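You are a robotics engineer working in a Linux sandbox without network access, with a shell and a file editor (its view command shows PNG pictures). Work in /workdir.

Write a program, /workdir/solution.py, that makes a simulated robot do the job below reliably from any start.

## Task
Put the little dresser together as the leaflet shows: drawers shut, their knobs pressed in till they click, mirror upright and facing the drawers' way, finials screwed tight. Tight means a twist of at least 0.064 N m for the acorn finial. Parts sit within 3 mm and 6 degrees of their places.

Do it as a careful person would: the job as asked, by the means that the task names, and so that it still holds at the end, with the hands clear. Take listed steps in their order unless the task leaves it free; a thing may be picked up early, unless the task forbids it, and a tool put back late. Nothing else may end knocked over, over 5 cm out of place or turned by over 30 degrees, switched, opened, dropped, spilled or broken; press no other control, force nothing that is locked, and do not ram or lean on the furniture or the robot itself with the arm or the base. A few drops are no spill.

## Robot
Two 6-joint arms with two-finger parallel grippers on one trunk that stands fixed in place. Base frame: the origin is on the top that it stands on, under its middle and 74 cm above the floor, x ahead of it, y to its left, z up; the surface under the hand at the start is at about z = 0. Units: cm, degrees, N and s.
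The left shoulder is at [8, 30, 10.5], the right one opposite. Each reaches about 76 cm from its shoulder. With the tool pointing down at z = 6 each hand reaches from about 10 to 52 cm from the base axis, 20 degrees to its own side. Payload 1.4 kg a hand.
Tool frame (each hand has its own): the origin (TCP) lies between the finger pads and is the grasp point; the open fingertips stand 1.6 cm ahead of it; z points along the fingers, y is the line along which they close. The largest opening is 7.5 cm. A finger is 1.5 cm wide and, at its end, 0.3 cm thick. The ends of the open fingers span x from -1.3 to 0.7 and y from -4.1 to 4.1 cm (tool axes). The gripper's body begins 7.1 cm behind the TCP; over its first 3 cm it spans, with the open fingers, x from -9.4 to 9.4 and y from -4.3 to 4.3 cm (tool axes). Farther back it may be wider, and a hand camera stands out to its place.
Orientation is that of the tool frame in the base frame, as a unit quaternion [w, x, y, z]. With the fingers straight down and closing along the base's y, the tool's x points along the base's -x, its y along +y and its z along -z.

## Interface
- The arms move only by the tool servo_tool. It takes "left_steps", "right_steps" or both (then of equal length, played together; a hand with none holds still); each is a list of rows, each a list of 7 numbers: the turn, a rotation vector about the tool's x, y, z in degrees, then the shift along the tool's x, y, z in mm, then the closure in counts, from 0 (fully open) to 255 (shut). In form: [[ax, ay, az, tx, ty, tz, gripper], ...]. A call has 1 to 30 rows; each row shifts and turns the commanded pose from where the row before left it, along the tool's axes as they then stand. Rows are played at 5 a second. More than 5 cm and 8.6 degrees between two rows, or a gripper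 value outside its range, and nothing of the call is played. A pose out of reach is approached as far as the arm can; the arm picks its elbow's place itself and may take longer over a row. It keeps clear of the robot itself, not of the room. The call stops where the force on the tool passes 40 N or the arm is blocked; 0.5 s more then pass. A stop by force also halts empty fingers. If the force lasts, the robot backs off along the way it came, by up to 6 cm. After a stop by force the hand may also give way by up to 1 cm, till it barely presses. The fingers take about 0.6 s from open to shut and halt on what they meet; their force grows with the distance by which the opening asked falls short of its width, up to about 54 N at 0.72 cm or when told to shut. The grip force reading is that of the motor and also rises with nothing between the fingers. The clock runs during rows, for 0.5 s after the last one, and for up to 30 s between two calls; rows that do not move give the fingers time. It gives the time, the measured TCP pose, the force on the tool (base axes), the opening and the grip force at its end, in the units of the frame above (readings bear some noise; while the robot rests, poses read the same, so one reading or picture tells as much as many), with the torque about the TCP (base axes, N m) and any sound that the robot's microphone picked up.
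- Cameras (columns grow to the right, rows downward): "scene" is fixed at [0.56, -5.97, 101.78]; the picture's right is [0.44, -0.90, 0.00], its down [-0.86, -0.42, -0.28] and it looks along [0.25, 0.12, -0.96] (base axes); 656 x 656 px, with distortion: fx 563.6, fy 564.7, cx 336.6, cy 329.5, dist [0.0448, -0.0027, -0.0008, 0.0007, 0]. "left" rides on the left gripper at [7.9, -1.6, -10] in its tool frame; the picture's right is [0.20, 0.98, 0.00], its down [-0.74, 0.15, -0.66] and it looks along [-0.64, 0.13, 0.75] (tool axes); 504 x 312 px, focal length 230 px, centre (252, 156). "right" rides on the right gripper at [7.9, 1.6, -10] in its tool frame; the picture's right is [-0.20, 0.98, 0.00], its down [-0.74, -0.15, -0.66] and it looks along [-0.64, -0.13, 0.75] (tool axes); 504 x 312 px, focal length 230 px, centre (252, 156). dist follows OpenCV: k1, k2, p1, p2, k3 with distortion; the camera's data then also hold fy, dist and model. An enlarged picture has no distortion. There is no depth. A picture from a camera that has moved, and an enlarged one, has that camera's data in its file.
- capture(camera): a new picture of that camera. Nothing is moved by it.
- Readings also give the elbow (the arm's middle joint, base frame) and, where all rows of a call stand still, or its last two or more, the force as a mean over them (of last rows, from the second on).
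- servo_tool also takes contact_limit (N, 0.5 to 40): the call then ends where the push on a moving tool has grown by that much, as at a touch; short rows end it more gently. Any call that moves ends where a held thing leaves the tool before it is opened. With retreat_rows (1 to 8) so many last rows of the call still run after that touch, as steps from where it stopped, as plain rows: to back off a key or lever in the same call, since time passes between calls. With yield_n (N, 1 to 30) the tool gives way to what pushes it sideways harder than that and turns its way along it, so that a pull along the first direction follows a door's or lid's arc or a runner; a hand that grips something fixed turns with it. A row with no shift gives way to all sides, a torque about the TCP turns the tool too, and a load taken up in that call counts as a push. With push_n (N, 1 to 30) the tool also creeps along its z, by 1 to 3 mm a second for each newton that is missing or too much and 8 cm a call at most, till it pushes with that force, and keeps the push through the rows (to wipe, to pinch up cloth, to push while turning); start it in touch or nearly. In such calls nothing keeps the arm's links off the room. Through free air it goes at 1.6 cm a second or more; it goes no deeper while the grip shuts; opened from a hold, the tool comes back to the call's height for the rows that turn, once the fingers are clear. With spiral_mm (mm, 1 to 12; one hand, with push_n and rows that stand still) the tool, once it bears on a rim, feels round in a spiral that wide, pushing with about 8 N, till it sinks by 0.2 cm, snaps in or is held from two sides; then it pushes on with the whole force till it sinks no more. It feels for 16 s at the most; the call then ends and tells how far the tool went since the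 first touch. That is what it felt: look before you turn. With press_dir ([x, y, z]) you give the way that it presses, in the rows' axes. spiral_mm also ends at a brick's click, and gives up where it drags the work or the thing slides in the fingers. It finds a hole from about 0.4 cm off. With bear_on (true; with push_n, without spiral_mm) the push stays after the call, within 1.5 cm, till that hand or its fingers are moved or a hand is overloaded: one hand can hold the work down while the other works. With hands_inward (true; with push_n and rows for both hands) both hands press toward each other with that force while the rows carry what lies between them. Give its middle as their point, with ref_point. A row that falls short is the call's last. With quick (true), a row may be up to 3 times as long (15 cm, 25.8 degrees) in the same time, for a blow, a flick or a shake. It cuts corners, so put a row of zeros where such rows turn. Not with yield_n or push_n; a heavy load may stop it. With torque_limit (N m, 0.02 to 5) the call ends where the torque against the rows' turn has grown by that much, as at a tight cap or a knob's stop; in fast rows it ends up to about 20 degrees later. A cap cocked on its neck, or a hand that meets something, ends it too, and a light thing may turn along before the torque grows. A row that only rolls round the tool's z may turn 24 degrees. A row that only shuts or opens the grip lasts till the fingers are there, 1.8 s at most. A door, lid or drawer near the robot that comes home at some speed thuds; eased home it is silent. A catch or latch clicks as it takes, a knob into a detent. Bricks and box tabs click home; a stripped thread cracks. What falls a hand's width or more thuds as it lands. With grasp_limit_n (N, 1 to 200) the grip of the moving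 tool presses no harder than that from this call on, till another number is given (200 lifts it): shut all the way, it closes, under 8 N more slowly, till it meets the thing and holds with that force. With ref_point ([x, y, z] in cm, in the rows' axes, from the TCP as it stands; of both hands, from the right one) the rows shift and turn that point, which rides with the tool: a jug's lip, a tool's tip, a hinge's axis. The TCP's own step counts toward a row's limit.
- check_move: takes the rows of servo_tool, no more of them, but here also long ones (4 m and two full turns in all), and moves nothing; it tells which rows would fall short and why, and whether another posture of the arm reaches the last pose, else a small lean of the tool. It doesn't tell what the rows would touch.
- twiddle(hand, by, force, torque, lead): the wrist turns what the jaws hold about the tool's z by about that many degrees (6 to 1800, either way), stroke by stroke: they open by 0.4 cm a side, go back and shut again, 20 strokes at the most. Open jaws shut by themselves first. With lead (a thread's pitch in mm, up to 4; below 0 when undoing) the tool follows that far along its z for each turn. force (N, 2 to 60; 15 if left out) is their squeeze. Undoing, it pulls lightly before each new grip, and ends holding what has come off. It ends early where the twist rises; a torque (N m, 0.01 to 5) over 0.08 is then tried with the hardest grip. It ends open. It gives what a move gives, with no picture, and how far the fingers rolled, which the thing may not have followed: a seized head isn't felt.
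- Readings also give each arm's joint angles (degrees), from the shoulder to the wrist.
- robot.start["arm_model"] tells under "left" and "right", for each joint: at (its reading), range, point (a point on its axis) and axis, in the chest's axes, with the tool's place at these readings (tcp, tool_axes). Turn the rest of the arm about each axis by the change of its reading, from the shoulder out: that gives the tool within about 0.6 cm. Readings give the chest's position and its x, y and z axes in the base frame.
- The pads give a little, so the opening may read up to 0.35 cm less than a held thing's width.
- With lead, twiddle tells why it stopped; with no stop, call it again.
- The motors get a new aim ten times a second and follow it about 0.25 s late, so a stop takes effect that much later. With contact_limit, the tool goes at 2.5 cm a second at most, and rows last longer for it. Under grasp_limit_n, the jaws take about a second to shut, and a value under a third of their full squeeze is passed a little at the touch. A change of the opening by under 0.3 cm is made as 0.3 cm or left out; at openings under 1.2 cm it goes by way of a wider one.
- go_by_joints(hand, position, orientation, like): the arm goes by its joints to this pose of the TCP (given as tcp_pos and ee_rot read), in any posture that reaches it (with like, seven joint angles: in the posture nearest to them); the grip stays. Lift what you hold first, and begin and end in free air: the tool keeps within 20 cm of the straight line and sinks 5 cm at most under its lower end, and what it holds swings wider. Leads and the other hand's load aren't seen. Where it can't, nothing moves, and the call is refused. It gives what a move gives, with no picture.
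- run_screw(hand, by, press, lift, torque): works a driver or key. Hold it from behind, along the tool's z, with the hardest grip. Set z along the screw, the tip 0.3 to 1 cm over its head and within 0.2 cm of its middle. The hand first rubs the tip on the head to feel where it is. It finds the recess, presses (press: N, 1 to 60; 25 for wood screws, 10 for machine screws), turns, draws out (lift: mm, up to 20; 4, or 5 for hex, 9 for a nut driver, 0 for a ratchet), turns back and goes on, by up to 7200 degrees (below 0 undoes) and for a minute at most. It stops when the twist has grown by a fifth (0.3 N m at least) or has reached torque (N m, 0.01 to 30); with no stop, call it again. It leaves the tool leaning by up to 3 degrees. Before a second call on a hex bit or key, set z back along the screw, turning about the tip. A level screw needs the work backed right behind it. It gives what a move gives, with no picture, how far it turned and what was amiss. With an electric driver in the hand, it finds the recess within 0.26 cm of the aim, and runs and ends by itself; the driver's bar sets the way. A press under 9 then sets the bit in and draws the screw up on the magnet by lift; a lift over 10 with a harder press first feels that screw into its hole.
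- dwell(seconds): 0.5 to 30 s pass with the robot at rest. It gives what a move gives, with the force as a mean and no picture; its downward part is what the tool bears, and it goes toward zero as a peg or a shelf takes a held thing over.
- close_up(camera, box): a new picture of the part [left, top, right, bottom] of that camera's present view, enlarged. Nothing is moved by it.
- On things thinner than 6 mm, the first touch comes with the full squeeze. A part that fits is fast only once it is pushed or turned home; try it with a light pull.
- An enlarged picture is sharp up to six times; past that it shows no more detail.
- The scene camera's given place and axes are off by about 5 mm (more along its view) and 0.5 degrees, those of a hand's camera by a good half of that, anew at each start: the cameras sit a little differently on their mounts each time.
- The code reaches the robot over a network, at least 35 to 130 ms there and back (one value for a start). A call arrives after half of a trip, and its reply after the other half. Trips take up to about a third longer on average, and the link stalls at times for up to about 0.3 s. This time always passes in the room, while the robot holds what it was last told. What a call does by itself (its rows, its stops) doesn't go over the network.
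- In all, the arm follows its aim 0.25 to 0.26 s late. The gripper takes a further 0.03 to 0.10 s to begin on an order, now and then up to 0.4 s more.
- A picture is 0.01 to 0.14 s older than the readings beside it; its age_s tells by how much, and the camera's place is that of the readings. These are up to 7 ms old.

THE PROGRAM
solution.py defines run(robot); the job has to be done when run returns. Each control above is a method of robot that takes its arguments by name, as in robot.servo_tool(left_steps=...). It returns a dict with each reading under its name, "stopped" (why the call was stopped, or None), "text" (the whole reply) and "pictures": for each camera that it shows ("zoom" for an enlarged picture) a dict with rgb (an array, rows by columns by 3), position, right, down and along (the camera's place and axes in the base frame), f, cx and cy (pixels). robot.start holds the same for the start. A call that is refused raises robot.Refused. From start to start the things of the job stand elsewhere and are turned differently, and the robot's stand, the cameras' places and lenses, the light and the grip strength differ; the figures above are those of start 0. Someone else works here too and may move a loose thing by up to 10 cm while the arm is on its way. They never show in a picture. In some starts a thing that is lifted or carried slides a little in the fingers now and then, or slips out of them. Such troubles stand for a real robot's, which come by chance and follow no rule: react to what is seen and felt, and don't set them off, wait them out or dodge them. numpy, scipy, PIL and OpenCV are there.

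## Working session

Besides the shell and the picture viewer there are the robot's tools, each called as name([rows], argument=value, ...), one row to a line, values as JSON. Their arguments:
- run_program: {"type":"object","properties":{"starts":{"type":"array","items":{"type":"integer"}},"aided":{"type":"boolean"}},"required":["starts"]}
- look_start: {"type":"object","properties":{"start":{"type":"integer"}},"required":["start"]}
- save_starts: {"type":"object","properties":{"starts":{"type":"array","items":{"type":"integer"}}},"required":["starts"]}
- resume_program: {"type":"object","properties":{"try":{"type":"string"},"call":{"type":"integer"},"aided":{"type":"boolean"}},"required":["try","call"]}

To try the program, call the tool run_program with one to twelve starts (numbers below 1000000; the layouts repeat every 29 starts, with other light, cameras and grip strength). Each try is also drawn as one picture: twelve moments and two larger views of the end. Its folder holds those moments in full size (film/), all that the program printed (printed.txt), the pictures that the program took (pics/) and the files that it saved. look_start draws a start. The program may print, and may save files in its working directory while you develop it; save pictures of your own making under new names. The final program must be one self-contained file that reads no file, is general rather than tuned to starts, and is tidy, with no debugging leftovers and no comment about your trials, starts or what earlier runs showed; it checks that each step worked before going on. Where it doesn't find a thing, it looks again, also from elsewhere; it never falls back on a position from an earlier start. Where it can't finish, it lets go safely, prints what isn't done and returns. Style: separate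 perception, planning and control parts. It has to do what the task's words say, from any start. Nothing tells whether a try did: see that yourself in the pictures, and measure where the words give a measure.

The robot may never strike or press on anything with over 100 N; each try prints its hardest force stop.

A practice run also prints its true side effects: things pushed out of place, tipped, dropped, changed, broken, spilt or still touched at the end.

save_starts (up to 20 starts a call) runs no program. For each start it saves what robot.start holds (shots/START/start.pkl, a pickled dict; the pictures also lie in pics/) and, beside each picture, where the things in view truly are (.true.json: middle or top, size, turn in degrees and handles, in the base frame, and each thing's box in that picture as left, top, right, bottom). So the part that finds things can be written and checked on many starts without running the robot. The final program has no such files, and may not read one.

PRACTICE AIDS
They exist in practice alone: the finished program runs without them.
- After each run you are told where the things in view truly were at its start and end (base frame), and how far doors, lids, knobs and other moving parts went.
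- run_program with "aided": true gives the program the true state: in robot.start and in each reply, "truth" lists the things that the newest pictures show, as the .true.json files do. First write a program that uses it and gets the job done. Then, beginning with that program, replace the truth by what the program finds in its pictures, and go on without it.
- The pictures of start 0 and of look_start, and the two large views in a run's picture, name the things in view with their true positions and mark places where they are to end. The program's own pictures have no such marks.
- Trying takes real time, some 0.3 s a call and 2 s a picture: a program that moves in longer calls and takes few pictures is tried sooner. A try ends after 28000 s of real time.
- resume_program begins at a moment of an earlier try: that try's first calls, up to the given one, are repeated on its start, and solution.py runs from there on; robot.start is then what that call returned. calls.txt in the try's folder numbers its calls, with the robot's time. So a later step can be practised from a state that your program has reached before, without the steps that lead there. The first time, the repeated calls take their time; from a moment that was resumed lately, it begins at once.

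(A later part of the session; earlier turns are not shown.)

run_program(starts=[0,2,5,7,8,9,11,12,14,16,17,19], aided=true)

```text
start 0: the program ran to its end; ended at 1003 s after 670 calls; force stops 0; side effects: mini finial1 is still touched; picture: runs/048_start0/film.png
truly, at the start (base frame, cm): little teal chest middle [26.8, 3.8, 4.9], turned -90.0 degrees; little drawer middle [21.5, 24.2, 2.8], turned -90.0 degrees; little drawer middle [35.0, 24.3, 2.8], turned -90.0 degrees; scalloped rail middle [26.4, -19.7, 2.4], turned -90.0 degrees; mirror post middle [19.3, -14.3, 8.4], turned -90.0 degrees; mirror post middle [19.4, -20.3, 8.4], turned 90.0 degrees; arched mirror middle [34.4, -19.7, 7.8], turned -90.0 degrees; brass drawer knob middle [20.7, 35.3, 2.4], turned -90.0 degrees; brass drawer knob middle [28.7, 35.3, 2.4], turned -90.0 degrees; acorn finial middle [16.5, -26.1, 1.8], turned 158.0 degrees; acorn finial middle [29.7, -29.8, 1.8], turned 124.0 degrees; yellow t-shirt middle [58.9, 20.6, 3.5], its own corners (two of the hem, then the upper outer ends) [[61.3, 14.6, 0.1], [56.6, 19.7, 0.1], [60.0, 31.2, 0.1], [62.8, 23.0, 0.1]], the middle of its top edge [61.0, 22.2, 7.7], 17% lying open; dresser leaflet middle [58.4, -11.0, 13.3], turned -90.0 degrees; dresser project board middle [28.7, 3.8, 1.4], turned -90.0 degrees
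truly, at the end (base frame, cm): little teal chest middle [35.1, 3.8, 4.9], turned -90.0 degrees; little drawer middle [33.7, 9.2, 4.6], turned -90.0 degrees; mirror post middle [36.3, 12.3, 17.0], turned -120.0 degrees; mirror post middle [37.1, -4.3, 15.0], turned 90.0 degrees; arched mirror middle [37.3, 3.9, 16.7], turned -92.0 degrees; acorn finial middle [36.7, 12.4, 26.0], turned 172.0 degrees; dresser project board middle [28.7, 3.8, 1.4], turned -90.0 degrees; yellow t-shirt middle [58.9, 20.6, 3.5], its own corners (two of the hem, then the upper outer ends) [[61.3, 14.6, 0.1], [56.6, 19.7, 0.1], [60.0, 31.2, 0.1], [62.8, 23.0, 0.1]], the middle of its top edge [61.0, 22.2, 7.7], 17% lying open; dresser leaflet middle [58.4, -11.0, 13.3], turned -90.0 degrees
[600] finial 1: a move was cut short: the arm would meet the other arm
[603] finial 1: a pose is out of reach
[606] finial 1: a pose is out of reach
[609] finial 1: a pose is out of reach
[612] finial 1: a pose is out of reach
[615] finial 1: a pose is out of reach
[670] finial 1: the finial or its seat is not where it was
[670 1000s] FAILED finial 1 Trouble('finial 1 failed')
[670 1000s] end pics 279 cpu 74 wall 1963

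start 2: the program ran to its end; ended at 1819 s after 1034 calls; force stops 0; side effects: none; picture: runs/048_start2/film.png
truly, at the start (base frame, cm): little teal chest middle [28.9, -2.8, 4.9], turned -177.0 degrees; little drawer middle [22.9, 23.0, 2.8], turned -90.0 degrees; little drawer middle [36.4, 23.0, 2.8], turned -90.0 degrees; scalloped rail middle [27.5, -21.0, 2.4], turned -90.0 degrees; mirror post middle [20.5, -15.5, 8.4], turned -90.0 degrees; mirror post middle [20.5, -21.5, 8.4], turned 90.0 degrees; arched mirror middle [35.5, -21.0, 7.8], turned -90.0 degrees; brass drawer knob middle [22.3, 34.1, 2.4], turned -90.0 degrees; brass drawer knob middle [30.3, 34.1, 2.4], turned -90.0 degrees; acorn finial middle [17.0, -25.3, 1.8], turned -67.0 degrees; acorn finial middle [30.5, -20.1, 1.8], turned 165.0 degrees; yellow t-shirt middle [58.9, 20.6, 3.5], its own corners (two of the hem, then the upper outer ends) [[61.3, 14.6, 0.1], [56.6, 19.7, 0.1], [60.0, 31.2, 0.1], [62.8, 23.0, 0.1]], the middle of its top edge [61.0, 22.2, 7.7], 17% lying open; dresser leaflet middle [59.3, -10.2, 13.3], turned -89.0 degrees; dresser project board middle [30.0, 2.5, 1.4], turned -90.0 degrees
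truly, at the end (base frame, cm): little teal chest middle [35.7, 2.3, 4.9], turned -92.0 degrees; little drawer middle [34.1, -2.9, 4.6], turned -92.0 degrees; little drawer middle [34.5, 7.6, 4.6], turned -92.0 degrees; scalloped rail middle [37.7, 2.1, 8.9], turned -92.0 degrees; mirror post middle [38.0, 10.5, 15.0], turned -92.0 degrees; mirror post middle [37.5, -6.0, 15.0], turned 87.0 degrees; arched mirror middle [37.6, 2.2, 18.6], turned -92.0 degrees; brass drawer knob middle [28.5, 7.8, 4.6], turned -92.0 degrees; brass drawer knob middle [28.1, -2.7, 4.6], turned -92.0 degrees; acorn finial middle [37.5, -6.5, 23.4], turned 175.0 degrees; acorn finial middle [38.0, 10.9, 23.4], turned 165.0 degrees; dresser project board middle [30.1, 2.5, 1.4], turned -90.0 degrees; dresser leaflet middle [59.3, -10.2, 13.3], turned -89.0 degrees; yellow t-shirt middle [58.9, 20.6, 3.5], its own corners (two of the hem, then the upper outer ends) [[61.3, 14.6, 0.1], [56.6, 19.7, 0.1], [60.0, 31.2, 0.1], [62.8, 23.0, 0.1]], the middle of its top edge [61.0, 22.2, 7.7], 17% lying open
[376] post 1: something holds the right arm back
[935] mirror upright: the mirror is not where it was
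[959] mirror upright: the mirror is not where it was
[984] mirror upright: the mirror is not where it was
[997] mirror upright: the mirror or its seat is not where it was
[1010] mirror upright: the mirror or its seat is not where it was
[1022] mirror upright: the mirror or its seat is not where it was
[1034] mirror upright: the mirror or its seat is not where it was
[1034 1817s] FAILED mirror upright Trouble('mirror upright failed')
[1034 1817s] end pics 391 cpu 105 wall 3790

start 5: the program ran to its end; ended at 2171 s after 1113 calls; force stops 0; side effects: none; picture: runs/048_start5/film.png
truly, at the start (base frame, cm): little teal chest middle [31.2, 1.8, 4.9], turned -84.0 degrees; little drawer middle [28.0, 20.3, 2.8], turned -92.0 degrees; little drawer middle [41.5, 19.9, 2.8], turned -92.0 degrees; scalloped rail middle [31.3, -23.7, 2.4], turned -92.0 degrees; mirror post middle [24.4, -18.1, 8.4], turned -92.0 degrees; mirror post middle [23.4, -23.6, 8.3], turned 88.0 degrees; arched mirror middle [39.3, -24.0, 7.8], turned -92.0 degrees; brass drawer knob middle [27.8, 31.4, 2.4], turned -92.0 degrees; brass drawer knob middle [35.7, 31.2, 2.4], turned -92.0 degrees; acorn finial middle [17.8, -29.3, 1.3], turned -119.0 degrees; acorn finial middle [30.7, -37.2, 1.3], turned -106.0 degrees; yellow t-shirt middle [63.9, 15.6, 3.5], its own corners (two of the hem, then the upper outer ends) [[66.3, 9.6, 0.1], [61.6, 14.7, 0.1], [65.0, 26.2, 0.1], [67.8, 18.0, 0.1]], the middle of its top edge [66.0, 17.2, 7.7], 17% lying open; dresser project board middle [34.5, -0.4, 1.4], turned -92.0 degrees; dresser leaflet middle [63.0, -14.7, 13.3], turned -89.0 degrees; armchair leaflet middle [49.5, -26.6, -21.2], turned 0.0 degrees
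truly, at the end (base frame, cm): little teal chest middle [34.9, -0.4, 4.9], turned -93.0 degrees; little drawer middle [33.2, -5.6, 4.6], turned -93.0 degrees; little drawer middle [33.8, 5.0, 4.6], turned -93.0 degrees; scalloped rail middle [36.9, -0.6, 8.9], turned -94.0 degrees; mirror post middle [37.4, 7.8, 15.0], turned -94.0 degrees; mirror post middle [36.5, -8.8, 15.0], turned 87.0 degrees; arched mirror middle [36.9, -0.7, 18.6], turned -93.0 degrees; brass drawer knob middle [27.8, 5.3, 4.6], turned -93.0 degrees; brass drawer knob middle [27.2, -5.2, 4.6], turned -93.0 degrees; acorn finial middle [37.4, 8.3, 23.4], turned 53.0 degrees; acorn finial middle [36.5, -9.3, 23.4], turned -156.0 degrees; dresser project board middle [34.5, -0.4, 1.4], turned -92.0 degrees; dresser leaflet middle [63.0, -14.7, 13.3], turned -89.0 degrees; yellow t-shirt middle [63.9, 15.6, 3.5], its own corners (two of the hem, then the upper outer ends) [[66.3, 9.6, 0.1], [61.6, 14.7, 0.1], [65.0, 26.2, 0.1], [67.8, 18.0, 0.1]], the middle of its top edge [66.0, 17.2, 7.7], 17% lying open
[105] drawer 1: a move was cut short: the arm would meet the other arm
[389] post 1: the post has been moved
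[1113 2171s] end pics 381 cpu 113 wall 4402

start 7: the program ran to its end; ended at 2163 s after 1194 calls; force stops 0; side effects: none; picture: runs/048_start7/film.png
truly, at the start (base frame, cm): little teal chest middle [26.4, 2.3, 4.9], turned 90.0 degrees; little drawer middle [22.9, 26.0, 2.8], turned -90.0 degrees; little drawer middle [36.4, 26.0, 2.8], turned -90.0 degrees; scalloped rail middle [27.5, -18.0, 2.4], turned -90.0 degrees; mirror post middle [20.5, -12.5, 8.4], turned -90.0 degrees; mirror post middle [20.5, -18.5, 8.4], turned 90.0 degrees; arched mirror middle [35.5, -18.0, 7.8], turned -90.0 degrees; brass drawer knob middle [22.3, 37.0, 2.4], turned -90.0 degrees; brass drawer knob middle [30.3, 37.0, 2.4], turned -90.0 degrees; acorn finial middle [12.6, -18.4, 1.2], turned -35.0 degrees; acorn finial middle [28.7, -33.7, 1.2], turned -53.0 degrees; yellow t-shirt middle [58.9, 20.6, 3.5], its own corners (two of the hem, then the upper outer ends) [[61.3, 14.6, 0.1], [56.6, 19.7, 0.1], [60.0, 31.2, 0.1], [62.8, 23.0, 0.1]], the middle of its top edge [61.0, 22.2, 7.7], 17% lying open; dresser leaflet middle [57.6, -10.6, 13.3], turned -89.0 degrees; dresser project board middle [30.0, 5.5, 1.4], turned -90.0 degrees; armchair leaflet middle [44.5, -21.6, -21.2], turned 0.0 degrees; doll armchair middle [14.0, -21.5, -21.8], turned -90.0 degrees
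truly, at the end (base frame, cm): little teal chest middle [35.3, 5.3, 4.9], turned -90.0 degrees; little drawer middle [33.9, 0.0, 4.6], turned -90.0 degrees; little drawer middle [33.8, 10.5, 4.6], turned -90.0 degrees; scalloped rail middle [37.3, 5.3, 8.9], turned -90.0 degrees; mirror post middle [37.3, 13.6, 15.0], turned -89.0 degrees; mirror post middle [37.4, -3.0, 15.0], turned 90.0 degrees; arched mirror middle [37.4, 5.2, 18.6], turned -90.0 degrees; brass drawer knob middle [27.9, 10.5, 4.6], turned -90.0 degrees; brass drawer knob middle [27.9, -0.1, 4.6], turned -90.0 degrees; acorn finial middle [37.3, 14.1, 23.4], turned 126.0 degrees; acorn finial middle [37.4, -3.5, 23.4], turned -86.0 degrees; dresser project board middle [30.1, 5.5, 1.4], turned -90.0 degrees; yellow t-shirt middle [58.9, 20.6, 3.5], its own corners (two of the hem, then the upper outer ends) [[61.3, 14.6, 0.1], [56.6, 19.7, 0.1], [60.0, 31.2, 0.1], [62.8, 23.0, 0.1]], the middle of its top edge [61.0, 22.2, 7.7], 17% lying open; dresser leaflet middle [57.6, -10.6, 13.3], turned -89.0 degrees
[1111] mirror upright: the mirror or its seat is not where it was
[1124] mirror upright: the mirror or its seat is not where it was
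[1150] mirror upright: the mirror is not where it was
[1192 2163s] end pics 417 cpu 123 wall 4369

start 8: the program ran to its end; ended at 1760 s after 1015 calls; force stops 0; side effects: none; picture: runs/048_start8/film.png
truly, at the start (base frame, cm): little teal chest middle [26.1, 4.6, 4.9], turned 178.0 degrees; little drawer middle [22.9, 26.0, 2.8], turned -90.0 degrees; little drawer middle [36.4, 26.0, 2.8], turned -90.0 degrees; scalloped rail middle [27.5, -18.0, 2.4], turned -90.0 degrees; mirror post middle [20.5, -12.5, 8.4], turned -90.0 degrees; mirror post middle [20.5, -18.5, 8.4], turned 90.0 degrees; arched mirror middle [35.5, -18.0, 7.8], turned -90.0 degrees; brass drawer knob middle [22.3, 37.0, 2.4], turned -90.0 degrees; brass drawer knob middle [30.3, 37.0, 2.4], turned -90.0 degrees; acorn finial middle [11.9, -18.6, 1.2], turned -174.0 degrees; acorn finial middle [27.2, -30.8, 1.7], turned -103.0 degrees; yellow t-shirt middle [58.9, 20.6, 3.5], its own corners (two of the hem, then the upper outer ends) [[61.3, 14.6, 0.1], [56.6, 19.7, 0.1], [60.0, 31.2, 0.1], [62.8, 23.0, 0.1]], the middle of its top edge [61.0, 22.2, 7.7], 17% lying open; dresser leaflet middle [57.6, -11.8, 13.3], turned -88.0 degrees; dresser project board middle [30.0, 5.5, 1.4], turned -90.0 degrees
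truly, at the end (base frame, cm): little teal chest middle [34.5, 5.5, 4.9], turned -92.0 degrees; little drawer middle [32.9, 0.3, 4.6], turned -92.0 degrees; little drawer middle [33.2, 10.9, 4.6], turned -92.0 degrees; scalloped rail middle [36.5, 5.4, 8.9], turned -92.0 degrees; mirror post middle [36.8, 13.7, 15.0], turned -91.0 degrees; mirror post middle [36.3, -2.8, 15.0], turned 87.0 degrees; arched mirror middle [36.4, 5.5, 18.6], turned -92.0 degrees; brass drawer knob middle [27.3, 11.1, 4.6], turned -92.0 degrees; brass drawer knob middle [26.9, 0.4, 4.6], turned -92.0 degrees; acorn finial middle [36.8, 14.1, 23.4], turned -176.0 degrees; acorn finial middle [36.3, -3.3, 23.4], turned -139.0 degrees; dresser leaflet middle [57.6, -11.8, 13.3], turned -88.0 degrees; dresser project board middle [30.0, 5.5, 1.4], turned -90.0 degrees; yellow t-shirt middle [58.9, 20.6, 3.5], its own corners (two of the hem, then the upper outer ends) [[61.3, 14.6, 0.1], [56.6, 19.7, 0.1], [60.0, 31.2, 0.1], [62.8, 23.0, 0.1]], the middle of its top edge [61.0, 22.2, 7.7], 17% lying open
[942] mirror upright: the mirror is not where it was
[955] mirror upright: the mirror or its seat is not where it was
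[967] mirror upright: the mirror or its seat is not where it was
[979] mirror upright: the mirror or its seat is not where it was
[991] mirror upright: the mirror or its seat is not where it was
[1003] mirror upright: the mirror or its seat is not where it was
[1015] mirror upright: the mirror or its seat is not where it was
[1015 1758s] FAILED mirror upright Trouble('mirror upright failed')
[1015 1758s] end pics 391 cpu 114 wall 3659

start 9: the program ran to its end; ended at 995 s after 671 calls; force stops 0; side effects: mini chest is still touched; picture: runs/048_start9/film.png
truly, at the start (base frame, cm): little teal chest middle [32.8, 7.7, 4.9], turned 179.0 degrees; little drawer middle [26.7, 25.9, 2.8], turned -93.0 degrees; little drawer middle [40.2, 25.1, 2.8], turned -93.0 degrees; scalloped rail middle [28.7, -18.3, 2.4], turned -93.0 degrees; mirror post middle [22.0, -12.4, 8.4], turned -93.0 degrees; mirror post middle [21.6, -18.4, 8.4], turned 87.0 degrees; arched mirror middle [36.6, -18.8, 7.8], turned -93.0 degrees; brass drawer knob middle [26.7, 36.9, 2.4], turned -93.0 degrees; brass drawer knob middle [34.7, 36.5, 2.4], turned -93.0 degrees; acorn finial middle [21.8, -23.7, 1.8], turned 170.0 degrees; acorn finial middle [31.4, -8.1, 1.8], turned 115.0 degrees; yellow t-shirt middle [63.9, 20.6, 3.5], its own corners (two of the hem, then the upper outer ends) [[66.3, 14.6, 0.1], [61.6, 19.7, 0.1], [65.0, 31.2, 0.1], [67.8, 23.0, 0.1]], the middle of its top edge [66.0, 22.2, 7.7], 17% lying open; dresser leaflet middle [62.5, -12.5, 13.3], turned -93.0 degrees; dresser project board middle [32.5, 5.0, 1.4], turned -93.0 degrees
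truly, at the end (base frame, cm): little teal chest middle [34.0, 1.6, 4.9], turned -104.0 degrees; little drawer middle [31.4, -3.2, 4.6], turned -104.0 degrees; little drawer middle [34.0, 7.0, 4.6], turned -104.0 degrees; scalloped rail middle [36.0, 1.0, 8.9], turned -104.0 degrees; mirror post middle [33.7, 2.5, 8.8], turned -14.0 degrees; mirror post middle [21.7, -18.5, 8.4], turned 87.0 degrees; arched mirror middle [36.7, -18.8, 7.8], turned -93.0 degrees; brass drawer knob middle [28.2, 8.5, 4.6], turned -104.0 degrees; brass drawer knob middle [25.6, -1.7, 4.6], turned -104.0 degrees; acorn finial middle [21.9, -23.8, 1.8], turned 170.0 degrees; acorn finial middle [29.2, -28.0, 1.8], turned -93.0 degrees; dresser project board middle [32.6, 4.9, 1.4], turned -93.0 degrees; yellow t-shirt middle [63.9, 20.6, 3.5], its own corners (two of the hem, then the upper outer ends) [[66.3, 14.6, 0.1], [61.6, 19.7, 0.1], [65.0, 31.2, 0.1], [67.8, 23.0, 0.1]], the middle of its top edge [66.0, 22.2, 7.7], 17% lying open; dresser leaflet middle [62.5, -12.5, 13.3], turned -93.0 degrees
[423] post 1: the post or its seat is not where it was
[447] post 1: the post or its seat is not where it was
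[468] post 1: the post or its seat is not where it was
[492] post 1: the post or its seat is not where it was
[584] post 1: the post or its seat is not where it was
[596] post 1: something holds the right arm back
[671] post 1: a move was stopped: stopped in row 9 (right hand): the held thing left the tool; the commanded pose is
[671 995s] FAILED post 1 Trouble('post 1 failed')
[671 995s] end pics 291 cpu 85 wall 2144

start 11: the program ran to its end; ended at 2044 s after 1191 calls; force stops 0; side effects: none; picture: runs/048_start11/film.png
truly, at the start (base frame, cm): little teal chest middle [31.7, 1.9, 4.9], turned -85.0 degrees; little drawer middle [24.8, 21.9, 2.8], turned -85.0 degrees; little drawer middle [38.2, 23.0, 2.8], turned -85.0 degrees; scalloped rail middle [33.0, -21.6, 2.4], turned -85.0 degrees; mirror post middle [25.6, -16.7, 8.4], turned -85.0 degrees; mirror post middle [26.7, -21.7, 8.3], turned 95.0 degrees; arched mirror middle [41.0, -20.9, 7.8], turned -85.0 degrees; brass drawer knob middle [23.2, 32.9, 2.4], turned -85.0 degrees; brass drawer knob middle [31.2, 33.5, 2.4], turned -85.0 degrees; acorn finial middle [21.8, -22.6, 1.8], turned 131.0 degrees; acorn finial middle [35.1, -37.5, 1.2], turned -5.0 degrees; yellow t-shirt middle [63.9, 15.6, 3.5], its own corners (two of the hem, then the upper outer ends) [[66.3, 9.6, 0.1], [61.6, 14.7, 0.1], [65.0, 26.2, 0.1], [67.8, 18.0, 0.1]], the middle of its top edge [66.0, 17.2, 7.7], 17% lying open; dresser project board middle [33.5, 2.1, 1.4], turned -85.0 degrees; dresser leaflet middle [63.0, -19.0, 13.3], turned -90.0 degrees
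truly, at the end (base frame, cm): little teal chest middle [34.3, 2.3, 4.9], turned -87.0 degrees; little drawer middle [33.2, -3.1, 4.6], turned -87.0 degrees; little drawer middle [32.6, 7.6, 4.6], turned -87.0 degrees; scalloped rail middle [36.3, 2.4, 8.9], turned -87.0 degrees; mirror post middle [35.9, 10.7, 15.0], turned -87.0 degrees; mirror post middle [36.8, -5.8, 15.0], turned 92.0 degrees; arched mirror middle [36.4, 2.4, 18.6], turned -87.0 degrees; brass drawer knob middle [26.7, 7.3, 4.6], turned -87.0 degrees; brass drawer knob middle [27.2, -3.4, 4.6], turned -87.0 degrees; acorn finial middle [35.9, 11.1, 23.4], turned 112.0 degrees; acorn finial middle [36.8, -6.3, 23.4], turned -176.0 degrees; dresser project board middle [33.6, 2.2, 1.4], turned -85.0 degrees; yellow t-shirt middle [63.9, 15.6, 3.5], its own corners (two of the hem, then the upper outer ends) [[66.3, 9.6, 0.1], [61.6, 14.7, 0.1], [65.0, 26.2, 0.1], [67.8, 18.0, 0.1]], the middle of its top edge [66.0, 17.2, 7.7], 17% lying open; dresser leaflet middle [63.0, -19.0, 13.3], turned -90.0 degrees
[1089] mirror upright: the mirror is not where it was
[1131] mirror upright: the mirror or its seat is not where it was
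[1143] mirror upright: the mirror or its seat is not where it was
[1155] mirror upright: the mirror or its seat is not where it was
[1167] mirror upright: the mirror or its seat is not where it was
[1179] mirror upright: the mirror or its seat is not where it was
[1191] mirror upright: the mirror or its seat is not where it was
[1191 2041s] FAILED mirror upright Trouble('mirror upright failed')
[1191 2041s] end pics 451 cpu 139 wall 4186

start 12: the program ran to its end; ended at 2363 s after 1236 calls; force stops 0; side effects: none; picture: runs/048_start12/film.png
truly, at the start (base frame, cm): little teal chest middle [26.4, 3.4, 4.9], turned 88.0 degrees; little drawer middle [23.3, 22.8, 2.8], turned -91.0 degrees; little drawer middle [36.8, 22.5, 2.8], turned -91.0 degrees; scalloped rail middle [27.0, -21.3, 2.4], turned -91.0 degrees; mirror post middle [20.1, -15.7, 8.4], turned -91.0 degrees; mirror post middle [20.0, -21.7, 8.4], turned 89.0 degrees; arched mirror middle [35.0, -21.5, 7.8], turned -91.0 degrees; brass drawer knob middle [22.9, 33.8, 2.4], turned -91.0 degrees; brass drawer knob middle [30.9, 33.7, 2.4], turned -91.0 degrees; acorn finial middle [14.3, -27.8, 1.7], turned -151.0 degrees; acorn finial middle [23.5, -24.2, 1.8], turned -158.0 degrees; yellow t-shirt middle [58.9, 20.6, 3.5], its own corners (two of the hem, then the upper outer ends) [[61.3, 14.6, 0.1], [56.6, 19.7, 0.1], [60.0, 31.2, 0.1], [62.8, 23.0, 0.1]], the middle of its top edge [61.0, 22.2, 7.7], 17% lying open; dresser leaflet middle [58.6, -12.2, 13.3], turned -89.0 degrees; dresser project board middle [30.0, 2.1, 1.4], turned -91.0 degrees
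truly, at the end (base frame, cm): little teal chest middle [33.9, 1.9, 4.9], turned -97.0 degrees; little drawer middle [31.9, -3.2, 4.6], turned -97.0 degrees; little drawer middle [33.1, 7.4, 4.6], turned -97.0 degrees; scalloped rail middle [35.9, 1.6, 8.9], turned -97.0 degrees; mirror post middle [36.9, 9.9, 15.0], turned -96.0 degrees; mirror post middle [35.0, -6.6, 15.0], turned 83.0 degrees; arched mirror middle [36.0, 1.6, 18.6], turned -97.0 degrees; brass drawer knob middle [27.2, 8.1, 4.6], turned -97.0 degrees; brass drawer knob middle [26.0, -2.5, 4.6], turned -97.0 degrees; acorn finial middle [34.9, -7.1, 23.4], turned -130.0 degrees; acorn finial middle [37.0, 10.4, 23.4], turned 133.0 degrees; dresser project board middle [30.0, 2.1, 1.4], turned -91.0 degrees; yellow t-shirt middle [58.9, 20.6, 3.5], its own corners (two of the hem, then the upper outer ends) [[61.3, 14.6, 0.1], [56.6, 19.7, 0.1], [60.0, 31.2, 0.1], [62.8, 23.0, 0.1]], the middle of its top edge [61.0, 22.2, 7.7], 17% lying open; dresser leaflet middle [58.6, -12.2, 13.3], turned -89.0 degrees
[249] knob 1: the knob did not click
[848] finial 2: the finial has fallen off
[1236 2363s] end pics 431 cpu 149 wall 4869

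start 14: the program ran to its end; ended at 2510 s after 1437 calls; force stops 0; side effects: none; picture: runs/048_start14/film.png
truly, at the start (base frame, cm): little teal chest middle [26.4, 10.9, 4.9], turned -168.0 degrees; little drawer middle [22.9, 26.0, 2.8], turned -90.0 degrees; little drawer middle [36.4, 26.0, 2.8], turned -90.0 degrees; scalloped rail middle [27.5, -18.0, 2.4], turned -90.0 degrees; mirror post middle [20.5, -12.5, 8.4], turned -90.0 degrees; mirror post middle [20.5, -18.5, 8.4], turned 90.0 degrees; arched mirror middle [35.5, -18.0, 7.8], turned -90.0 degrees; brass drawer knob middle [22.3, 37.0, 2.4], turned -90.0 degrees; brass drawer knob middle [30.3, 37.0, 2.4], turned -90.0 degrees; acorn finial middle [11.7, -28.8, 1.2], turned 162.0 degrees; acorn finial middle [30.8, -7.2, 1.8], turned 72.0 degrees; yellow t-shirt middle [58.9, 20.6, 3.5], its own corners (two of the hem, then the upper outer ends) [[61.3, 14.6, 0.1], [56.6, 19.7, 0.1], [60.0, 31.2, 0.1], [62.8, 23.0, 0.1]], the middle of its top edge [61.0, 22.2, 7.7], 17% lying open; dresser leaflet middle [59.5, -13.1, 13.3], turned -89.0 degrees; dresser project board middle [30.0, 5.5, 1.4], turned -90.0 degrees
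truly, at the end (base frame, cm): little teal chest middle [34.2, 5.1, 4.9], turned -95.0 degrees; little drawer middle [32.4, 0.0, 4.6], turned -95.0 degrees; little drawer middle [33.3, 10.5, 4.6], turned -95.0 degrees; scalloped rail middle [36.3, 4.9, 8.9], turned -95.0 degrees; mirror post middle [37.0, 13.3, 15.0], turned -95.0 degrees; mirror post middle [35.6, -3.3, 15.0], turned 86.0 degrees; arched mirror middle [36.3, 4.8, 18.6], turned -95.0 degrees; brass drawer knob middle [27.4, 11.0, 4.6], turned -95.0 degrees; brass drawer knob middle [26.5, 0.5, 4.6], turned -95.0 degrees; acorn finial middle [35.6, -3.8, 23.4], turned 29.0 degrees; acorn finial middle [37.0, 13.8, 23.4], turned -157.0 degrees; dresser project board middle [30.0, 5.5, 1.4], turned -90.0 degrees; yellow t-shirt middle [58.9, 20.6, 3.5], its own corners (two of the hem, then the upper outer ends) [[61.3, 14.6, 0.1], [56.6, 19.7, 0.1], [60.0, 31.2, 0.1], [62.8, 23.0, 0.1]], the middle of its top edge [61.0, 22.2, 7.7], 17% lying open; dresser leaflet middle [59.5, -13.1, 13.3], turned -89.0 degrees
[264] knob 1: the knob did not click
[285] knob 1: the knob is not where it was
[917] finial 2: a move was cut short: the arm would meet the robot's body
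[926] finial 2: something holds the right arm back
[945] finial 2: a move was cut short: the arm would meet the robot's body
[965] finial 2: a move was cut short: the arm would meet the robot's body
[990] finial 2: a move was cut short: the arm would meet the robot's body
[1019] finial 2: a move was cut short: the arm would meet the robot's body
[1279] mirror upright: the mirror is not where it was
[1320] mirror upright: the mirror or its seat is not where it was
[1334] mirror upright: the mirror or its seat is not where it was
[1428 2510s] end pics 562 cpu 164 wall 4922

start 16: the program ran to its end; ended at 314 s after 212 calls; force stops 0; side effects: none; picture: runs/048_start16/film.png
truly, at the start (base frame, cm): little teal chest middle [28.2, 5.5, 4.9], turned -90.0 degrees; little drawer middle [22.9, 26.0, 2.8], turned -90.0 degrees; little drawer middle [36.4, 26.0, 2.8], turned -90.0 degrees; scalloped rail middle [27.5, -18.0, 2.4], turned -90.0 degrees; mirror post middle [20.5, -12.5, 8.4], turned -90.0 degrees; mirror post middle [20.5, -18.5, 8.4], turned 90.0 degrees; arched mirror middle [35.5, -18.0, 7.8], turned -90.0 degrees; brass drawer knob middle [22.3, 37.0, 2.4], turned -90.0 degrees; brass drawer knob middle [30.3, 37.0, 2.4], turned -90.0 degrees; acorn finial middle [15.1, -27.5, 1.7], turned -176.0 degrees; yellow t-shirt middle [58.9, 20.6, 3.5], its own corners (two of the hem, then the upper outer ends) [[61.3, 14.6, 0.1], [56.6, 19.7, 0.1], [60.0, 31.2, 0.1], [62.8, 23.0, 0.1]], the middle of its top edge [61.0, 22.2, 7.7], 17% lying open; dresser leaflet middle [57.9, -13.0, 13.3], turned -93.0 degrees; dresser project board middle [30.0, 5.5, 1.4], turned -90.0 degrees
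truly, at the end (base frame, cm): little teal chest middle [34.5, 5.5, 4.9], turned -90.0 degrees; little drawer middle [33.1, 0.2, 4.6], turned -90.0 degrees; little drawer middle [28.9, 29.7, 2.8], turned -90.0 degrees; scalloped rail middle [27.5, -18.0, 2.4], turned -90.0 degrees; mirror post middle [20.5, -12.5, 8.4], turned -90.0 degrees; mirror post middle [20.5, -18.5, 8.4], turned 90.0 degrees; arched mirror middle [35.5, -18.0, 7.8], turned -90.0 degrees; brass drawer knob middle [22.3, 37.1, 2.4], turned -90.0 degrees; brass drawer knob middle [30.3, 37.1, 2.4], turned -90.0 degrees; acorn finial middle [25.5, -33.7, 1.2], turned -134.0 degrees; dresser project board middle [30.0, 5.5, 1.4], turned -90.0 degrees; yellow t-shirt middle [58.9, 20.6, 3.5], its own corners (two of the hem, then the upper outer ends) [[61.3, 14.6, 0.1], [56.6, 19.7, 0.1], [60.0, 31.2, 0.1], [62.8, 23.0, 0.1]], the middle of its top edge [61.0, 22.2, 7.7], 17% lying open; dresser leaflet middle [57.9, -13.0, 13.3], turned -93.0 degrees
[123] drawer 1: a move was cut short: the arm would meet the other arm
[151] drawer 2: the right arm found no free way
[153] drawer 2: a move was cut short: the arm would meet the other arm
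[165] drawer 2: the right arm found no free way
[177] drawer 2: the right arm found no free way
[189] drawer 2: the right arm found no free way
[201] drawer 2: the right arm found no free way
[211] drawer 2: the right arm found no free way
[211 312s] FAILED drawer 2 Trouble('drawer 2 failed')
[211 312s] end pics 111 cpu 71 wall 558

start 17: the program ran to its end; ended at 2092 s after 1182 calls; force stops 0; side effects: none; picture: runs/048_start17/film.png
truly, at the start (base frame, cm): little teal chest middle [27.0, 1.1, 4.9], turned -18.0 degrees; little drawer middle [23.7, 19.3, 2.8], turned -91.0 degrees; little drawer middle [37.2, 19.1, 2.8], turned -91.0 degrees; scalloped rail middle [27.7, -24.8, 2.4], turned -91.0 degrees; mirror post middle [20.8, -19.2, 8.4], turned -91.0 degrees; arched mirror middle [35.7, -24.9, 7.8], turned -91.0 degrees; brass drawer knob middle [23.2, 30.3, 2.4], turned -91.0 degrees; brass drawer knob middle [31.2, 30.2, 2.4], turned -91.0 degrees; acorn finial middle [12.6, -21.1, 1.2], turned 139.0 degrees; acorn finial middle [29.4, -13.1, 1.8], turned -109.0 degrees; dresser leaflet middle [57.6, -18.3, 13.3], turned -90.0 degrees; yellow t-shirt middle [58.9, 15.6, 3.5], its own corners (two of the hem, then the upper outer ends) [[61.3, 9.6, 0.1], [56.6, 14.7, 0.1], [60.0, 26.2, 0.1], [62.8, 18.0, 0.1]], the middle of its top edge [61.0, 17.2, 7.7], 17% lying open; dresser project board middle [30.5, -1.3, 1.4], turned -91.0 degrees
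truly, at the end (base frame, cm): little teal chest middle [35.4, -1.7, 4.9], turned -90.0 degrees; little drawer middle [34.0, -7.0, 4.6], turned -90.0 degrees; little drawer middle [34.0, 3.6, 4.6], turned -90.0 degrees; scalloped rail middle [37.4, -1.8, 8.9], turned -90.0 degrees; mirror post middle [37.5, 6.5, 15.0], turned -90.0 degrees; mirror post middle [37.5, -10.0, 15.0], turned 89.0 degrees; arched mirror middle [37.4, -1.7, 18.6], turned -90.0 degrees; brass drawer knob middle [28.0, 3.6, 4.6], turned -90.0 degrees; brass drawer knob middle [28.1, -7.0, 4.6], turned -90.0 degrees; acorn finial middle [37.5, 7.0, 23.4], turned 93.0 degrees; acorn finial middle [37.5, -10.4, 23.4], turned -126.0 degrees; yellow t-shirt middle [58.9, 15.6, 3.5], its own corners (two of the hem, then the upper outer ends) [[61.3, 9.6, 0.1], [56.6, 14.7, 0.1], [60.0, 26.2, 0.1], [62.8, 18.0, 0.1]], the middle of its top edge [61.0, 17.2, 7.7], 17% lying open; dresser project board middle [30.4, -1.2, 1.4], turned -91.0 degrees; dresser leaflet middle [57.6, -18.3, 13.3], turned -90.0 degrees
[47] chest: the chest has been moved
[68] chest: the chest has been moved
[114] chest: the right arm found no free way
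[1106] mirror upright: the mirror is not where it was
[1119] mirror upright: the mirror or its seat is not where it was
[1131] mirror upright: the mirror or its seat is not where it was
[1143] mirror upright: the mirror or its seat is not where it was
[1155] mirror upright: the mirror or its seat is not where it was
[1167] mirror upright: the mirror or its seat is not where it was
[1179] mirror upright: the mirror or its seat is not where it was
[1179 2090s] FAILED mirror upright Trouble('mirror upright failed')
[1179 2090s] end pics 449 cpu 144 wall 4295

start 19: the program ran to its end; ended at 1938 s after 1057 calls; force stops 0; side effects: none; picture: runs/048_start19/film.png
truly, at the start (base frame, cm): little teal chest middle [34.2, -0.5, 4.9], turned 173.0 degrees; little drawer middle [27.5, 19.5, 2.8], turned -93.0 degrees; little drawer middle [41.0, 18.9, 2.8], turned -93.0 degrees; scalloped rail middle [30.0, -24.7, 2.4], turned -93.0 degrees; mirror post middle [23.3, -18.8, 8.4], turned -93.0 degrees; mirror post middle [23.0, -24.8, 8.4], turned 87.0 degrees; arched mirror middle [38.0, -25.0, 7.8], turned -93.0 degrees; brass drawer knob middle [35.4, 30.2, 2.4], turned -93.0 degrees; acorn finial middle [19.4, -31.0, 1.8], turned -37.0 degrees; acorn finial middle [31.6, -15.5, 1.8], turned 123.0 degrees; dresser leaflet middle [63.0, -19.0, 13.3], turned -90.0 degrees; top rail middle [24.8, -26.5, -8.5], turned -90.0 degrees; yellow t-shirt middle [63.9, 15.6, 3.5], its own corners (two of the hem, then the upper outer ends) [[66.3, 9.6, 0.1], [61.6, 14.7, 0.1], [65.0, 26.2, 0.1], [67.8, 18.0, 0.1]], the middle of its top edge [66.0, 17.2, 7.7], 17% lying open; dresser project board middle [33.6, -1.3, 1.4], turned -93.0 degrees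; spindle middle [24.8, -31.3, -16.7], turned 90.0 degrees; split spindle middle [24.8, -28.1, -16.7], turned 90.0 degrees
truly, at the end (base frame, cm): little teal chest middle [36.9, -1.2, 4.9], turned -94.0 degrees; little drawer middle [35.1, -6.3, 4.6], turned -94.0 degrees; little drawer middle [35.9, 4.2, 4.6], turned -94.0 degrees; scalloped rail middle [38.9, -1.4, 8.9], turned -94.0 degrees; mirror post middle [39.6, 7.0, 15.0], turned -94.0 degrees; mirror post middle [38.3, -9.6, 15.0], turned 86.0 degrees; arched mirror middle [39.0, -1.3, 18.6], turned -94.0 degrees; brass drawer knob middle [29.9, 4.6, 4.6], turned -94.0 degrees; brass drawer knob middle [29.2, -5.8, 4.6], turned -94.0 degrees; acorn finial middle [39.6, 7.4, 23.4], turned 148.0 degrees; acorn finial middle [38.3, -10.1, 23.4], turned -130.0 degrees; top rail middle [24.8, -26.5, -8.5], turned -90.0 degrees; dresser project board middle [33.6, -1.3, 1.4], turned -93.0 degrees; spindle middle [24.8, -31.3, -16.7], turned 90.0 degrees; split spindle middle [24.8, -28.1, -16.7], turned 90.0 degrees; dresser leaflet middle [63.0, -19.0, 13.3], turned -90.0 degrees
[1057 1938s] end pics 369 cpu 124 wall 4106
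```

```bash
cd /workdir; ls runs | tail -15 | tr '\n' ' '; cat dev/lg.sh; cat dev/ov.py; grep -E "TROUBLE|FAILED" runs/048_start*/log.txt | sed 's/runs.048_//; s/.log.txt//; s/TROUBLE //; s/a move was cut short: the arm would/CUT/' | grep -v "mirror upright" | cut -c1-190
```

```text
046_start7 046_start8 046_start9 048_start0 048_start11 048_start12 048_start14 048_start16 048_start17 048_start19 048_start2 048_start5 048_start7 048_start8 048_start9 #!/bin/bash
# lg.sh RUN FROMCALL TOCALL [grep -v pattern]
awk -v a=$2 -v b=$3 '/^\[/{n=substr($1,2)+0; if(n>=a&&n<=b)print}' /workdir/runs/$1/log.txt | grep -v "${4:-zzzz}" | sed 's/  */ /g; s/\[ /[/g; s/ \]/]/g' | cut -c1-${5:-190}
from lib import *
# ov.py RUN CALL[,CALL..] [up] [cols] [raw]
DEV['verbose']=True
ims=[]; up=float(sys.argv[3]) if len(sys.argv)>3 else 1
for c in sys.argv[2].split(','):
    job,views,subs=load_measure(sys.argv[1],int(c)); B=job.bench
    B.measure(views,subs)
    for v in views:
        im=cv2.resize(v.rgb,None,fx=up,fy=up,interpolation=cv2.INTER_CUBIC)
        if 'raw' not in sys.argv: im=draw(v,B.known(),B.scene(),up,im)
        cv2.putText(im,v.meta['file'],(3,12),0,0.45,(0,255,255)); ims.append(im)
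mont(ims,int(sys.argv[4]) if len(sys.argv)>4 else 2,'/workdir/dev/m.png')
start0:[600 903s] finial 1: CUT meet the other arm < put_finial enter line_up settle glide follow play
start0:[603 906s] finial 1: a pose is out of reach < recover ease_off draw_back glide line
start0:[606 909s] finial 1: a pose is out of reach < recover ease_off draw_back glide line
start0:[609 912s] finial 1: a pose is out of reach < recover ease_off draw_back glide line
start0:[612 915s] finial 1: a pose is out of reach < recover ease_off draw_back glide line
start0:[615 918s] finial 1: a pose is out of reach < recover ease_off draw_back glide line
start0:[670 1000s] finial 1: the finial or its seat is not where it was < put_finial enter size_up check
start0:[670 1000s] FAILED finial 1 Trouble('finial 1 failed')
start12:[249 406s] knob 1: the knob did not click < put_knob click_in
start12:[848 1473s] finial 2: the finial has fallen off < put_finial
start14:[264 431s] knob 1: the knob did not click < put_knob click_in
start14:[285 449s] knob 1: the knob is not where it was < put_knob take approach
start14:[917 1596s] finial 2: CUT meet the robot's body < put_finial fetch pick_up move take approach settle glide follow play
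start14:[926 1603s] finial 2: something holds the right arm back < put_finial fetch pick_up locate inspect watch travel follow
start14:[945 1616s] finial 2: CUT meet the robot's body < put_finial fetch pick_up move take approach glide follow play
start14:[965 1631s] finial 2: CUT meet the robot's body < put_finial fetch pick_up move take approach glide follow play
start14:[990 1664s] finial 2: CUT meet the robot's body < put_finial fetch pick_up move take approach settle glide follow play
start14:[1019 1709s] finial 2: CUT meet the robot's body < put_finial fetch pick_up move lift glide follow play
start16:[123 222s] drawer 1: CUT meet the other arm < put_drawer shut_drawer glide follow play
start16:[151 271s] drawer 2: the right arm found no free way < put_drawer fetch pick_up take approach review locate inspect watch travel
start16:[153 274s] drawer 2: CUT meet the other arm < recover ease_off relax play
start16:[165 282s] drawer 2: the right arm found no free way < recover review locate inspect watch travel
start16:[177 290s] drawer 2: the right arm found no free way < recover review locate inspect watch travel
start16:[189 299s] drawer 2: the right arm found no free way < recover review locate inspect watch travel
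start16:[201 308s] drawer 2: the right arm found no free way < recover review locate inspect watch travel
start16:[211 312s] drawer 2: the right arm found no free way < recover review locate inspect watch travel
start16:[211 312s] FAILED drawer 2 Trouble('drawer 2 failed')
start17:[47 130s] chest: the chest has been moved < set_chest clear move take approach
start17:[68 158s] chest: the chest has been moved < regain_chest set_chest clear move take approach
start17:[114 229s] chest: the right arm found no free way < regain_chest set_chest take approach review locate inspect watch travel
start2:[376 564s] post 1: something holds the right arm back < put_tenon leave let_go glide follow
start5:[105 172s] drawer 1: CUT meet the other arm < put_drawer leave let_go glide follow play
start5:[389 606s] post 1: the post has been moved < put_tenon fetch pick_up take approach
start9:[423 660s] post 1: the post or its seat is not where it was < put_tenon hook_in size_up check
start9:[447 695s] post 1: the post or its seat is not where it was < put_tenon hook_in size_up check
start9:[468 714s] post 1: the post or its seat is not where it was < put_tenon hook_in size_up check
start9:[492 748s] post 1: the post or its seat is not where it was < put_tenon hook_in size_up check
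start9:[584 883s] post 1: the post or its seat is not where it was < put_tenon hook_in push_home check
start9:[596 897s] post 1: something holds the right arm back < put_tenon fetch glide follow
start9:[671 995s] post 1: a move was stopped: stopped in row 9 (right hand): the held thing left the tool; the commanded pose is now the measured one < put_tenon hook_in press play
start9:[671 995s] FAILED post 1 Trouble('post 1 failed')
```

```bash
cd /workdir; awk '/== mirror upright/{p=1} p' runs/048_start8/log.txt | grep -v "glide" | cut -c1-200 | head -40
```

```text
[927 1707s] == mirror upright
[928 1711s]  travel right to [ 34.51 -18.86  20.73] q [ 12. -18.  17. -38.  25.  27.] left [ 0.5  -0.9  -0.33  0.52 -0.12 -0.14] cpu 0.0
[930 1711s]   measure 2 mirror ev 0.65/451 mv 0.32/1.9 post ev 0.83/120 mv 0.24/1.0 post ev 0.68/251 mv 0.11/3.1 chest ev 0.65/108 mv 0.11/0.4 hands 0.00/0.0 0.62/0.6 cpu 1.0
[930 1711s]  check mirror in 3.14 tip 3.09 aside [ 0.15 -0.12 -0.  ] turn [-10.3  -0.4   0.1]
[932 1711s]   measure 2 mirror ev 0.69/454 mv 0.03/0.2 post ev 0.82/117 mv 0.09/0.2 post ev 0.71/234 mv 0.04/1.5 chest ev 0.62/118 mv 0.05/0.3 hands 0.00/0.0 0.05/0.1 cpu 0.5
[932 1711s]  check mirror in 3.13 tip 3.10 aside [ 0.15 -0.14 -0.  ] turn [-10.4  -0.3   0.2]
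[932 1711s]  lean -10.4 [([36.4, 5.5, 18.6], 10)]
[932 1711s]  lean -10.4 [([36.4, 5.5, 18.6], 10)]
[932 1711s] take mirror left z [-0.09 -0.94 -0.33] x [-0.16  0.34 -0.93] depth 0.3 score 6.49
[933 1714s]   gap left 2.58 None -> 2.6 0.0
[935 1724s]  travel left to [38.36  7.27 28.09] q [-14.  15. -21. -17. -69. -55.] left [ 0.05 -0.53  0.46 -0.52  0.49  0.68] cpu 0.1
[939 1724s]   measure 4  hands 0.00/0.0 0.04/0.1 cpu 0.1
[939 1724s]  review che 0.84/325  [] cpu 0.4
[940 1724s]   measure 1 mirror ev 0.00/0 mv 0.00/0.0 ABSENT hands 0.00/0.0 0.00/0.0 cpu 0.2
[941 1732s]  travel left to [31.87 15.73 35.83] q [ -46.  -17.  -10.  -11.   17. -111.] left [ 0.28  0.07 -0.2   0.35 -0.53 -1.67] cpu 0.1
[942 1732s]   measure 1 mirror ev 0.58/217 mv 0.07/0.4 hands 0.04/0.2 0.00/0.0 cpu 0.1
[942 1732s] TROUBLE mirror upright: the mirror is not where it was < set_upright take approach
[950 1734s]   measure 4  hands 0.03/0.0 0.03/0.0 cpu 0.2
[950 1734s]  review che 0.78/453  [] cpu 0.5
[951 1736s]  travel left to [34.56 12.4  29.82] q [ -43.   -9.   -7.  -16.    9. -100.] left [-0.03 -0.05 -0.46  0.58  0.35  0.52] cpu 0.0
[953 1736s]   measure 2 mirror ev 0.67/572 mv 0.08/0.3 post ev 0.54/217 mv 0.18/0.9 post ev 0.00/0 mv 0.08/0.5 ABSENT chest ev 0.70/186 mv 0.10/0.5 hands 0.12/0.2 0.00/0.0 cpu 0.5
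[955 1736s]   measure 2 mirror ev 0.67/568 mv 0.19/0.2 post ev 0.55/232 mv 0.18/0.6 post ev 0.00/0 mv 0.02/0.0 ABSENT chest ev 0.73/188 mv 0.02/0.0 hands 0.02/0.1 0.00/0.0 cpu 0.5
[955 1736s]  check mirror in 2.90 tip 2.84 aside [ 0.05 -0.12 -0.  ] turn [-10.6  -0.4  -0.1]
[955 1736s] TROUBLE mirror upright: the mirror or its seat is not where it was < set_upright check
[963 1740s]   measure 4  hands 0.06/0.1 0.02/0.0 cpu 0.2
[963 1740s]  review che 0.73/393  [] cpu 0.5
[965 1740s]   measure 2 mirror ev 0.68/563 mv 0.02/0.1 post ev 0.54/234 mv 0.01/0.1 post ev 0.00/0 mv 0.00/0.0 ABSENT chest ev 0.74/191 mv 0.01/0.0 hands 0.01/0.1 0.00/0.0 cpu 0.5
[967 1740s]   measure 2 mirror ev 0.69/572 mv 0.09/0.1 post ev 0.54/231 mv 0.01/0.2 post ev 0.00/0 mv 0.01/0.0 ABSENT chest ev 0.74/187 mv 0.01/0.0 hands 0.01/0.0 0.00/0.0 cpu 0.5
[967 1740s]  check mirror in 2.81 tip 2.74 aside [ 0.01 -0.12 -0.  ] turn [-10.6  -0.5  -0.2]
[967 1740s] TROUBLE mirror upright: the mirror or its seat is not where it was < set_upright check
[975 1744s]   measure 4  hands 0.02/0.0 0.03/0.0 cpu 0.2
[975 1744s]  review che 0.68/399  [] cpu 0.5
[977 1744s]   measure 2 mirror ev 0.68/571 mv 0.02/0.0 post ev 0.55/235 mv 0.02/0.1 post ev 0.00/0 mv 0.01/0.0 ABSENT chest ev 0.74/190 mv 0.01/0.0 hands 0.01/0.0 0.00/0.0 cpu 0.5
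[979 1744s]   measure 2 mirror ev 0.68/572 mv 0.06/0.1 post ev 0.53/235 mv 0.02/0.1 post ev 0.00/0 mv 0.01/0.0 ABSENT chest ev 0.73/184 mv 0.01/0.0 hands 0.00/0.0 0.00/0.0 cpu 0.5
[979 1744s]  check mirror in 2.74 tip 2.67 aside [-0.01 -0.13  0.  ] turn [-10.5  -0.5  -0.2]
[979 1744s] TROUBLE mirror upright: the mirror or its seat is not where it was < set_upright check
[987 1749s]   measure 4  hands 0.00/0.0 0.01/0.0 cpu 0.2
[987 1749s]  review che 0.71/388  [] cpu 0.5
[989 1749s]   measure 2 mirror ev 0.69/566 mv 0.01/0.0 post ev 0.56/232 mv 0.01/0.0 post ev 0.00/0 mv 0.01/0.0 ABSENT chest ev 0.74/192 mv 0.01/0.0 hands 0.00/0.0 0.00/0.0 cpu 0.5
[991 1749s]   measure 2 mirror ev 0.68/575 mv 0.01/0.0 post ev 0.55/241 mv 0.01/0.2 post ev 0.00/0 mv 0.01/0.0 ABSENT chest ev 0.72/183 mv 0.00/0.0 hands 0.00/0.0 0.00/0.0 cpu 0.5
```

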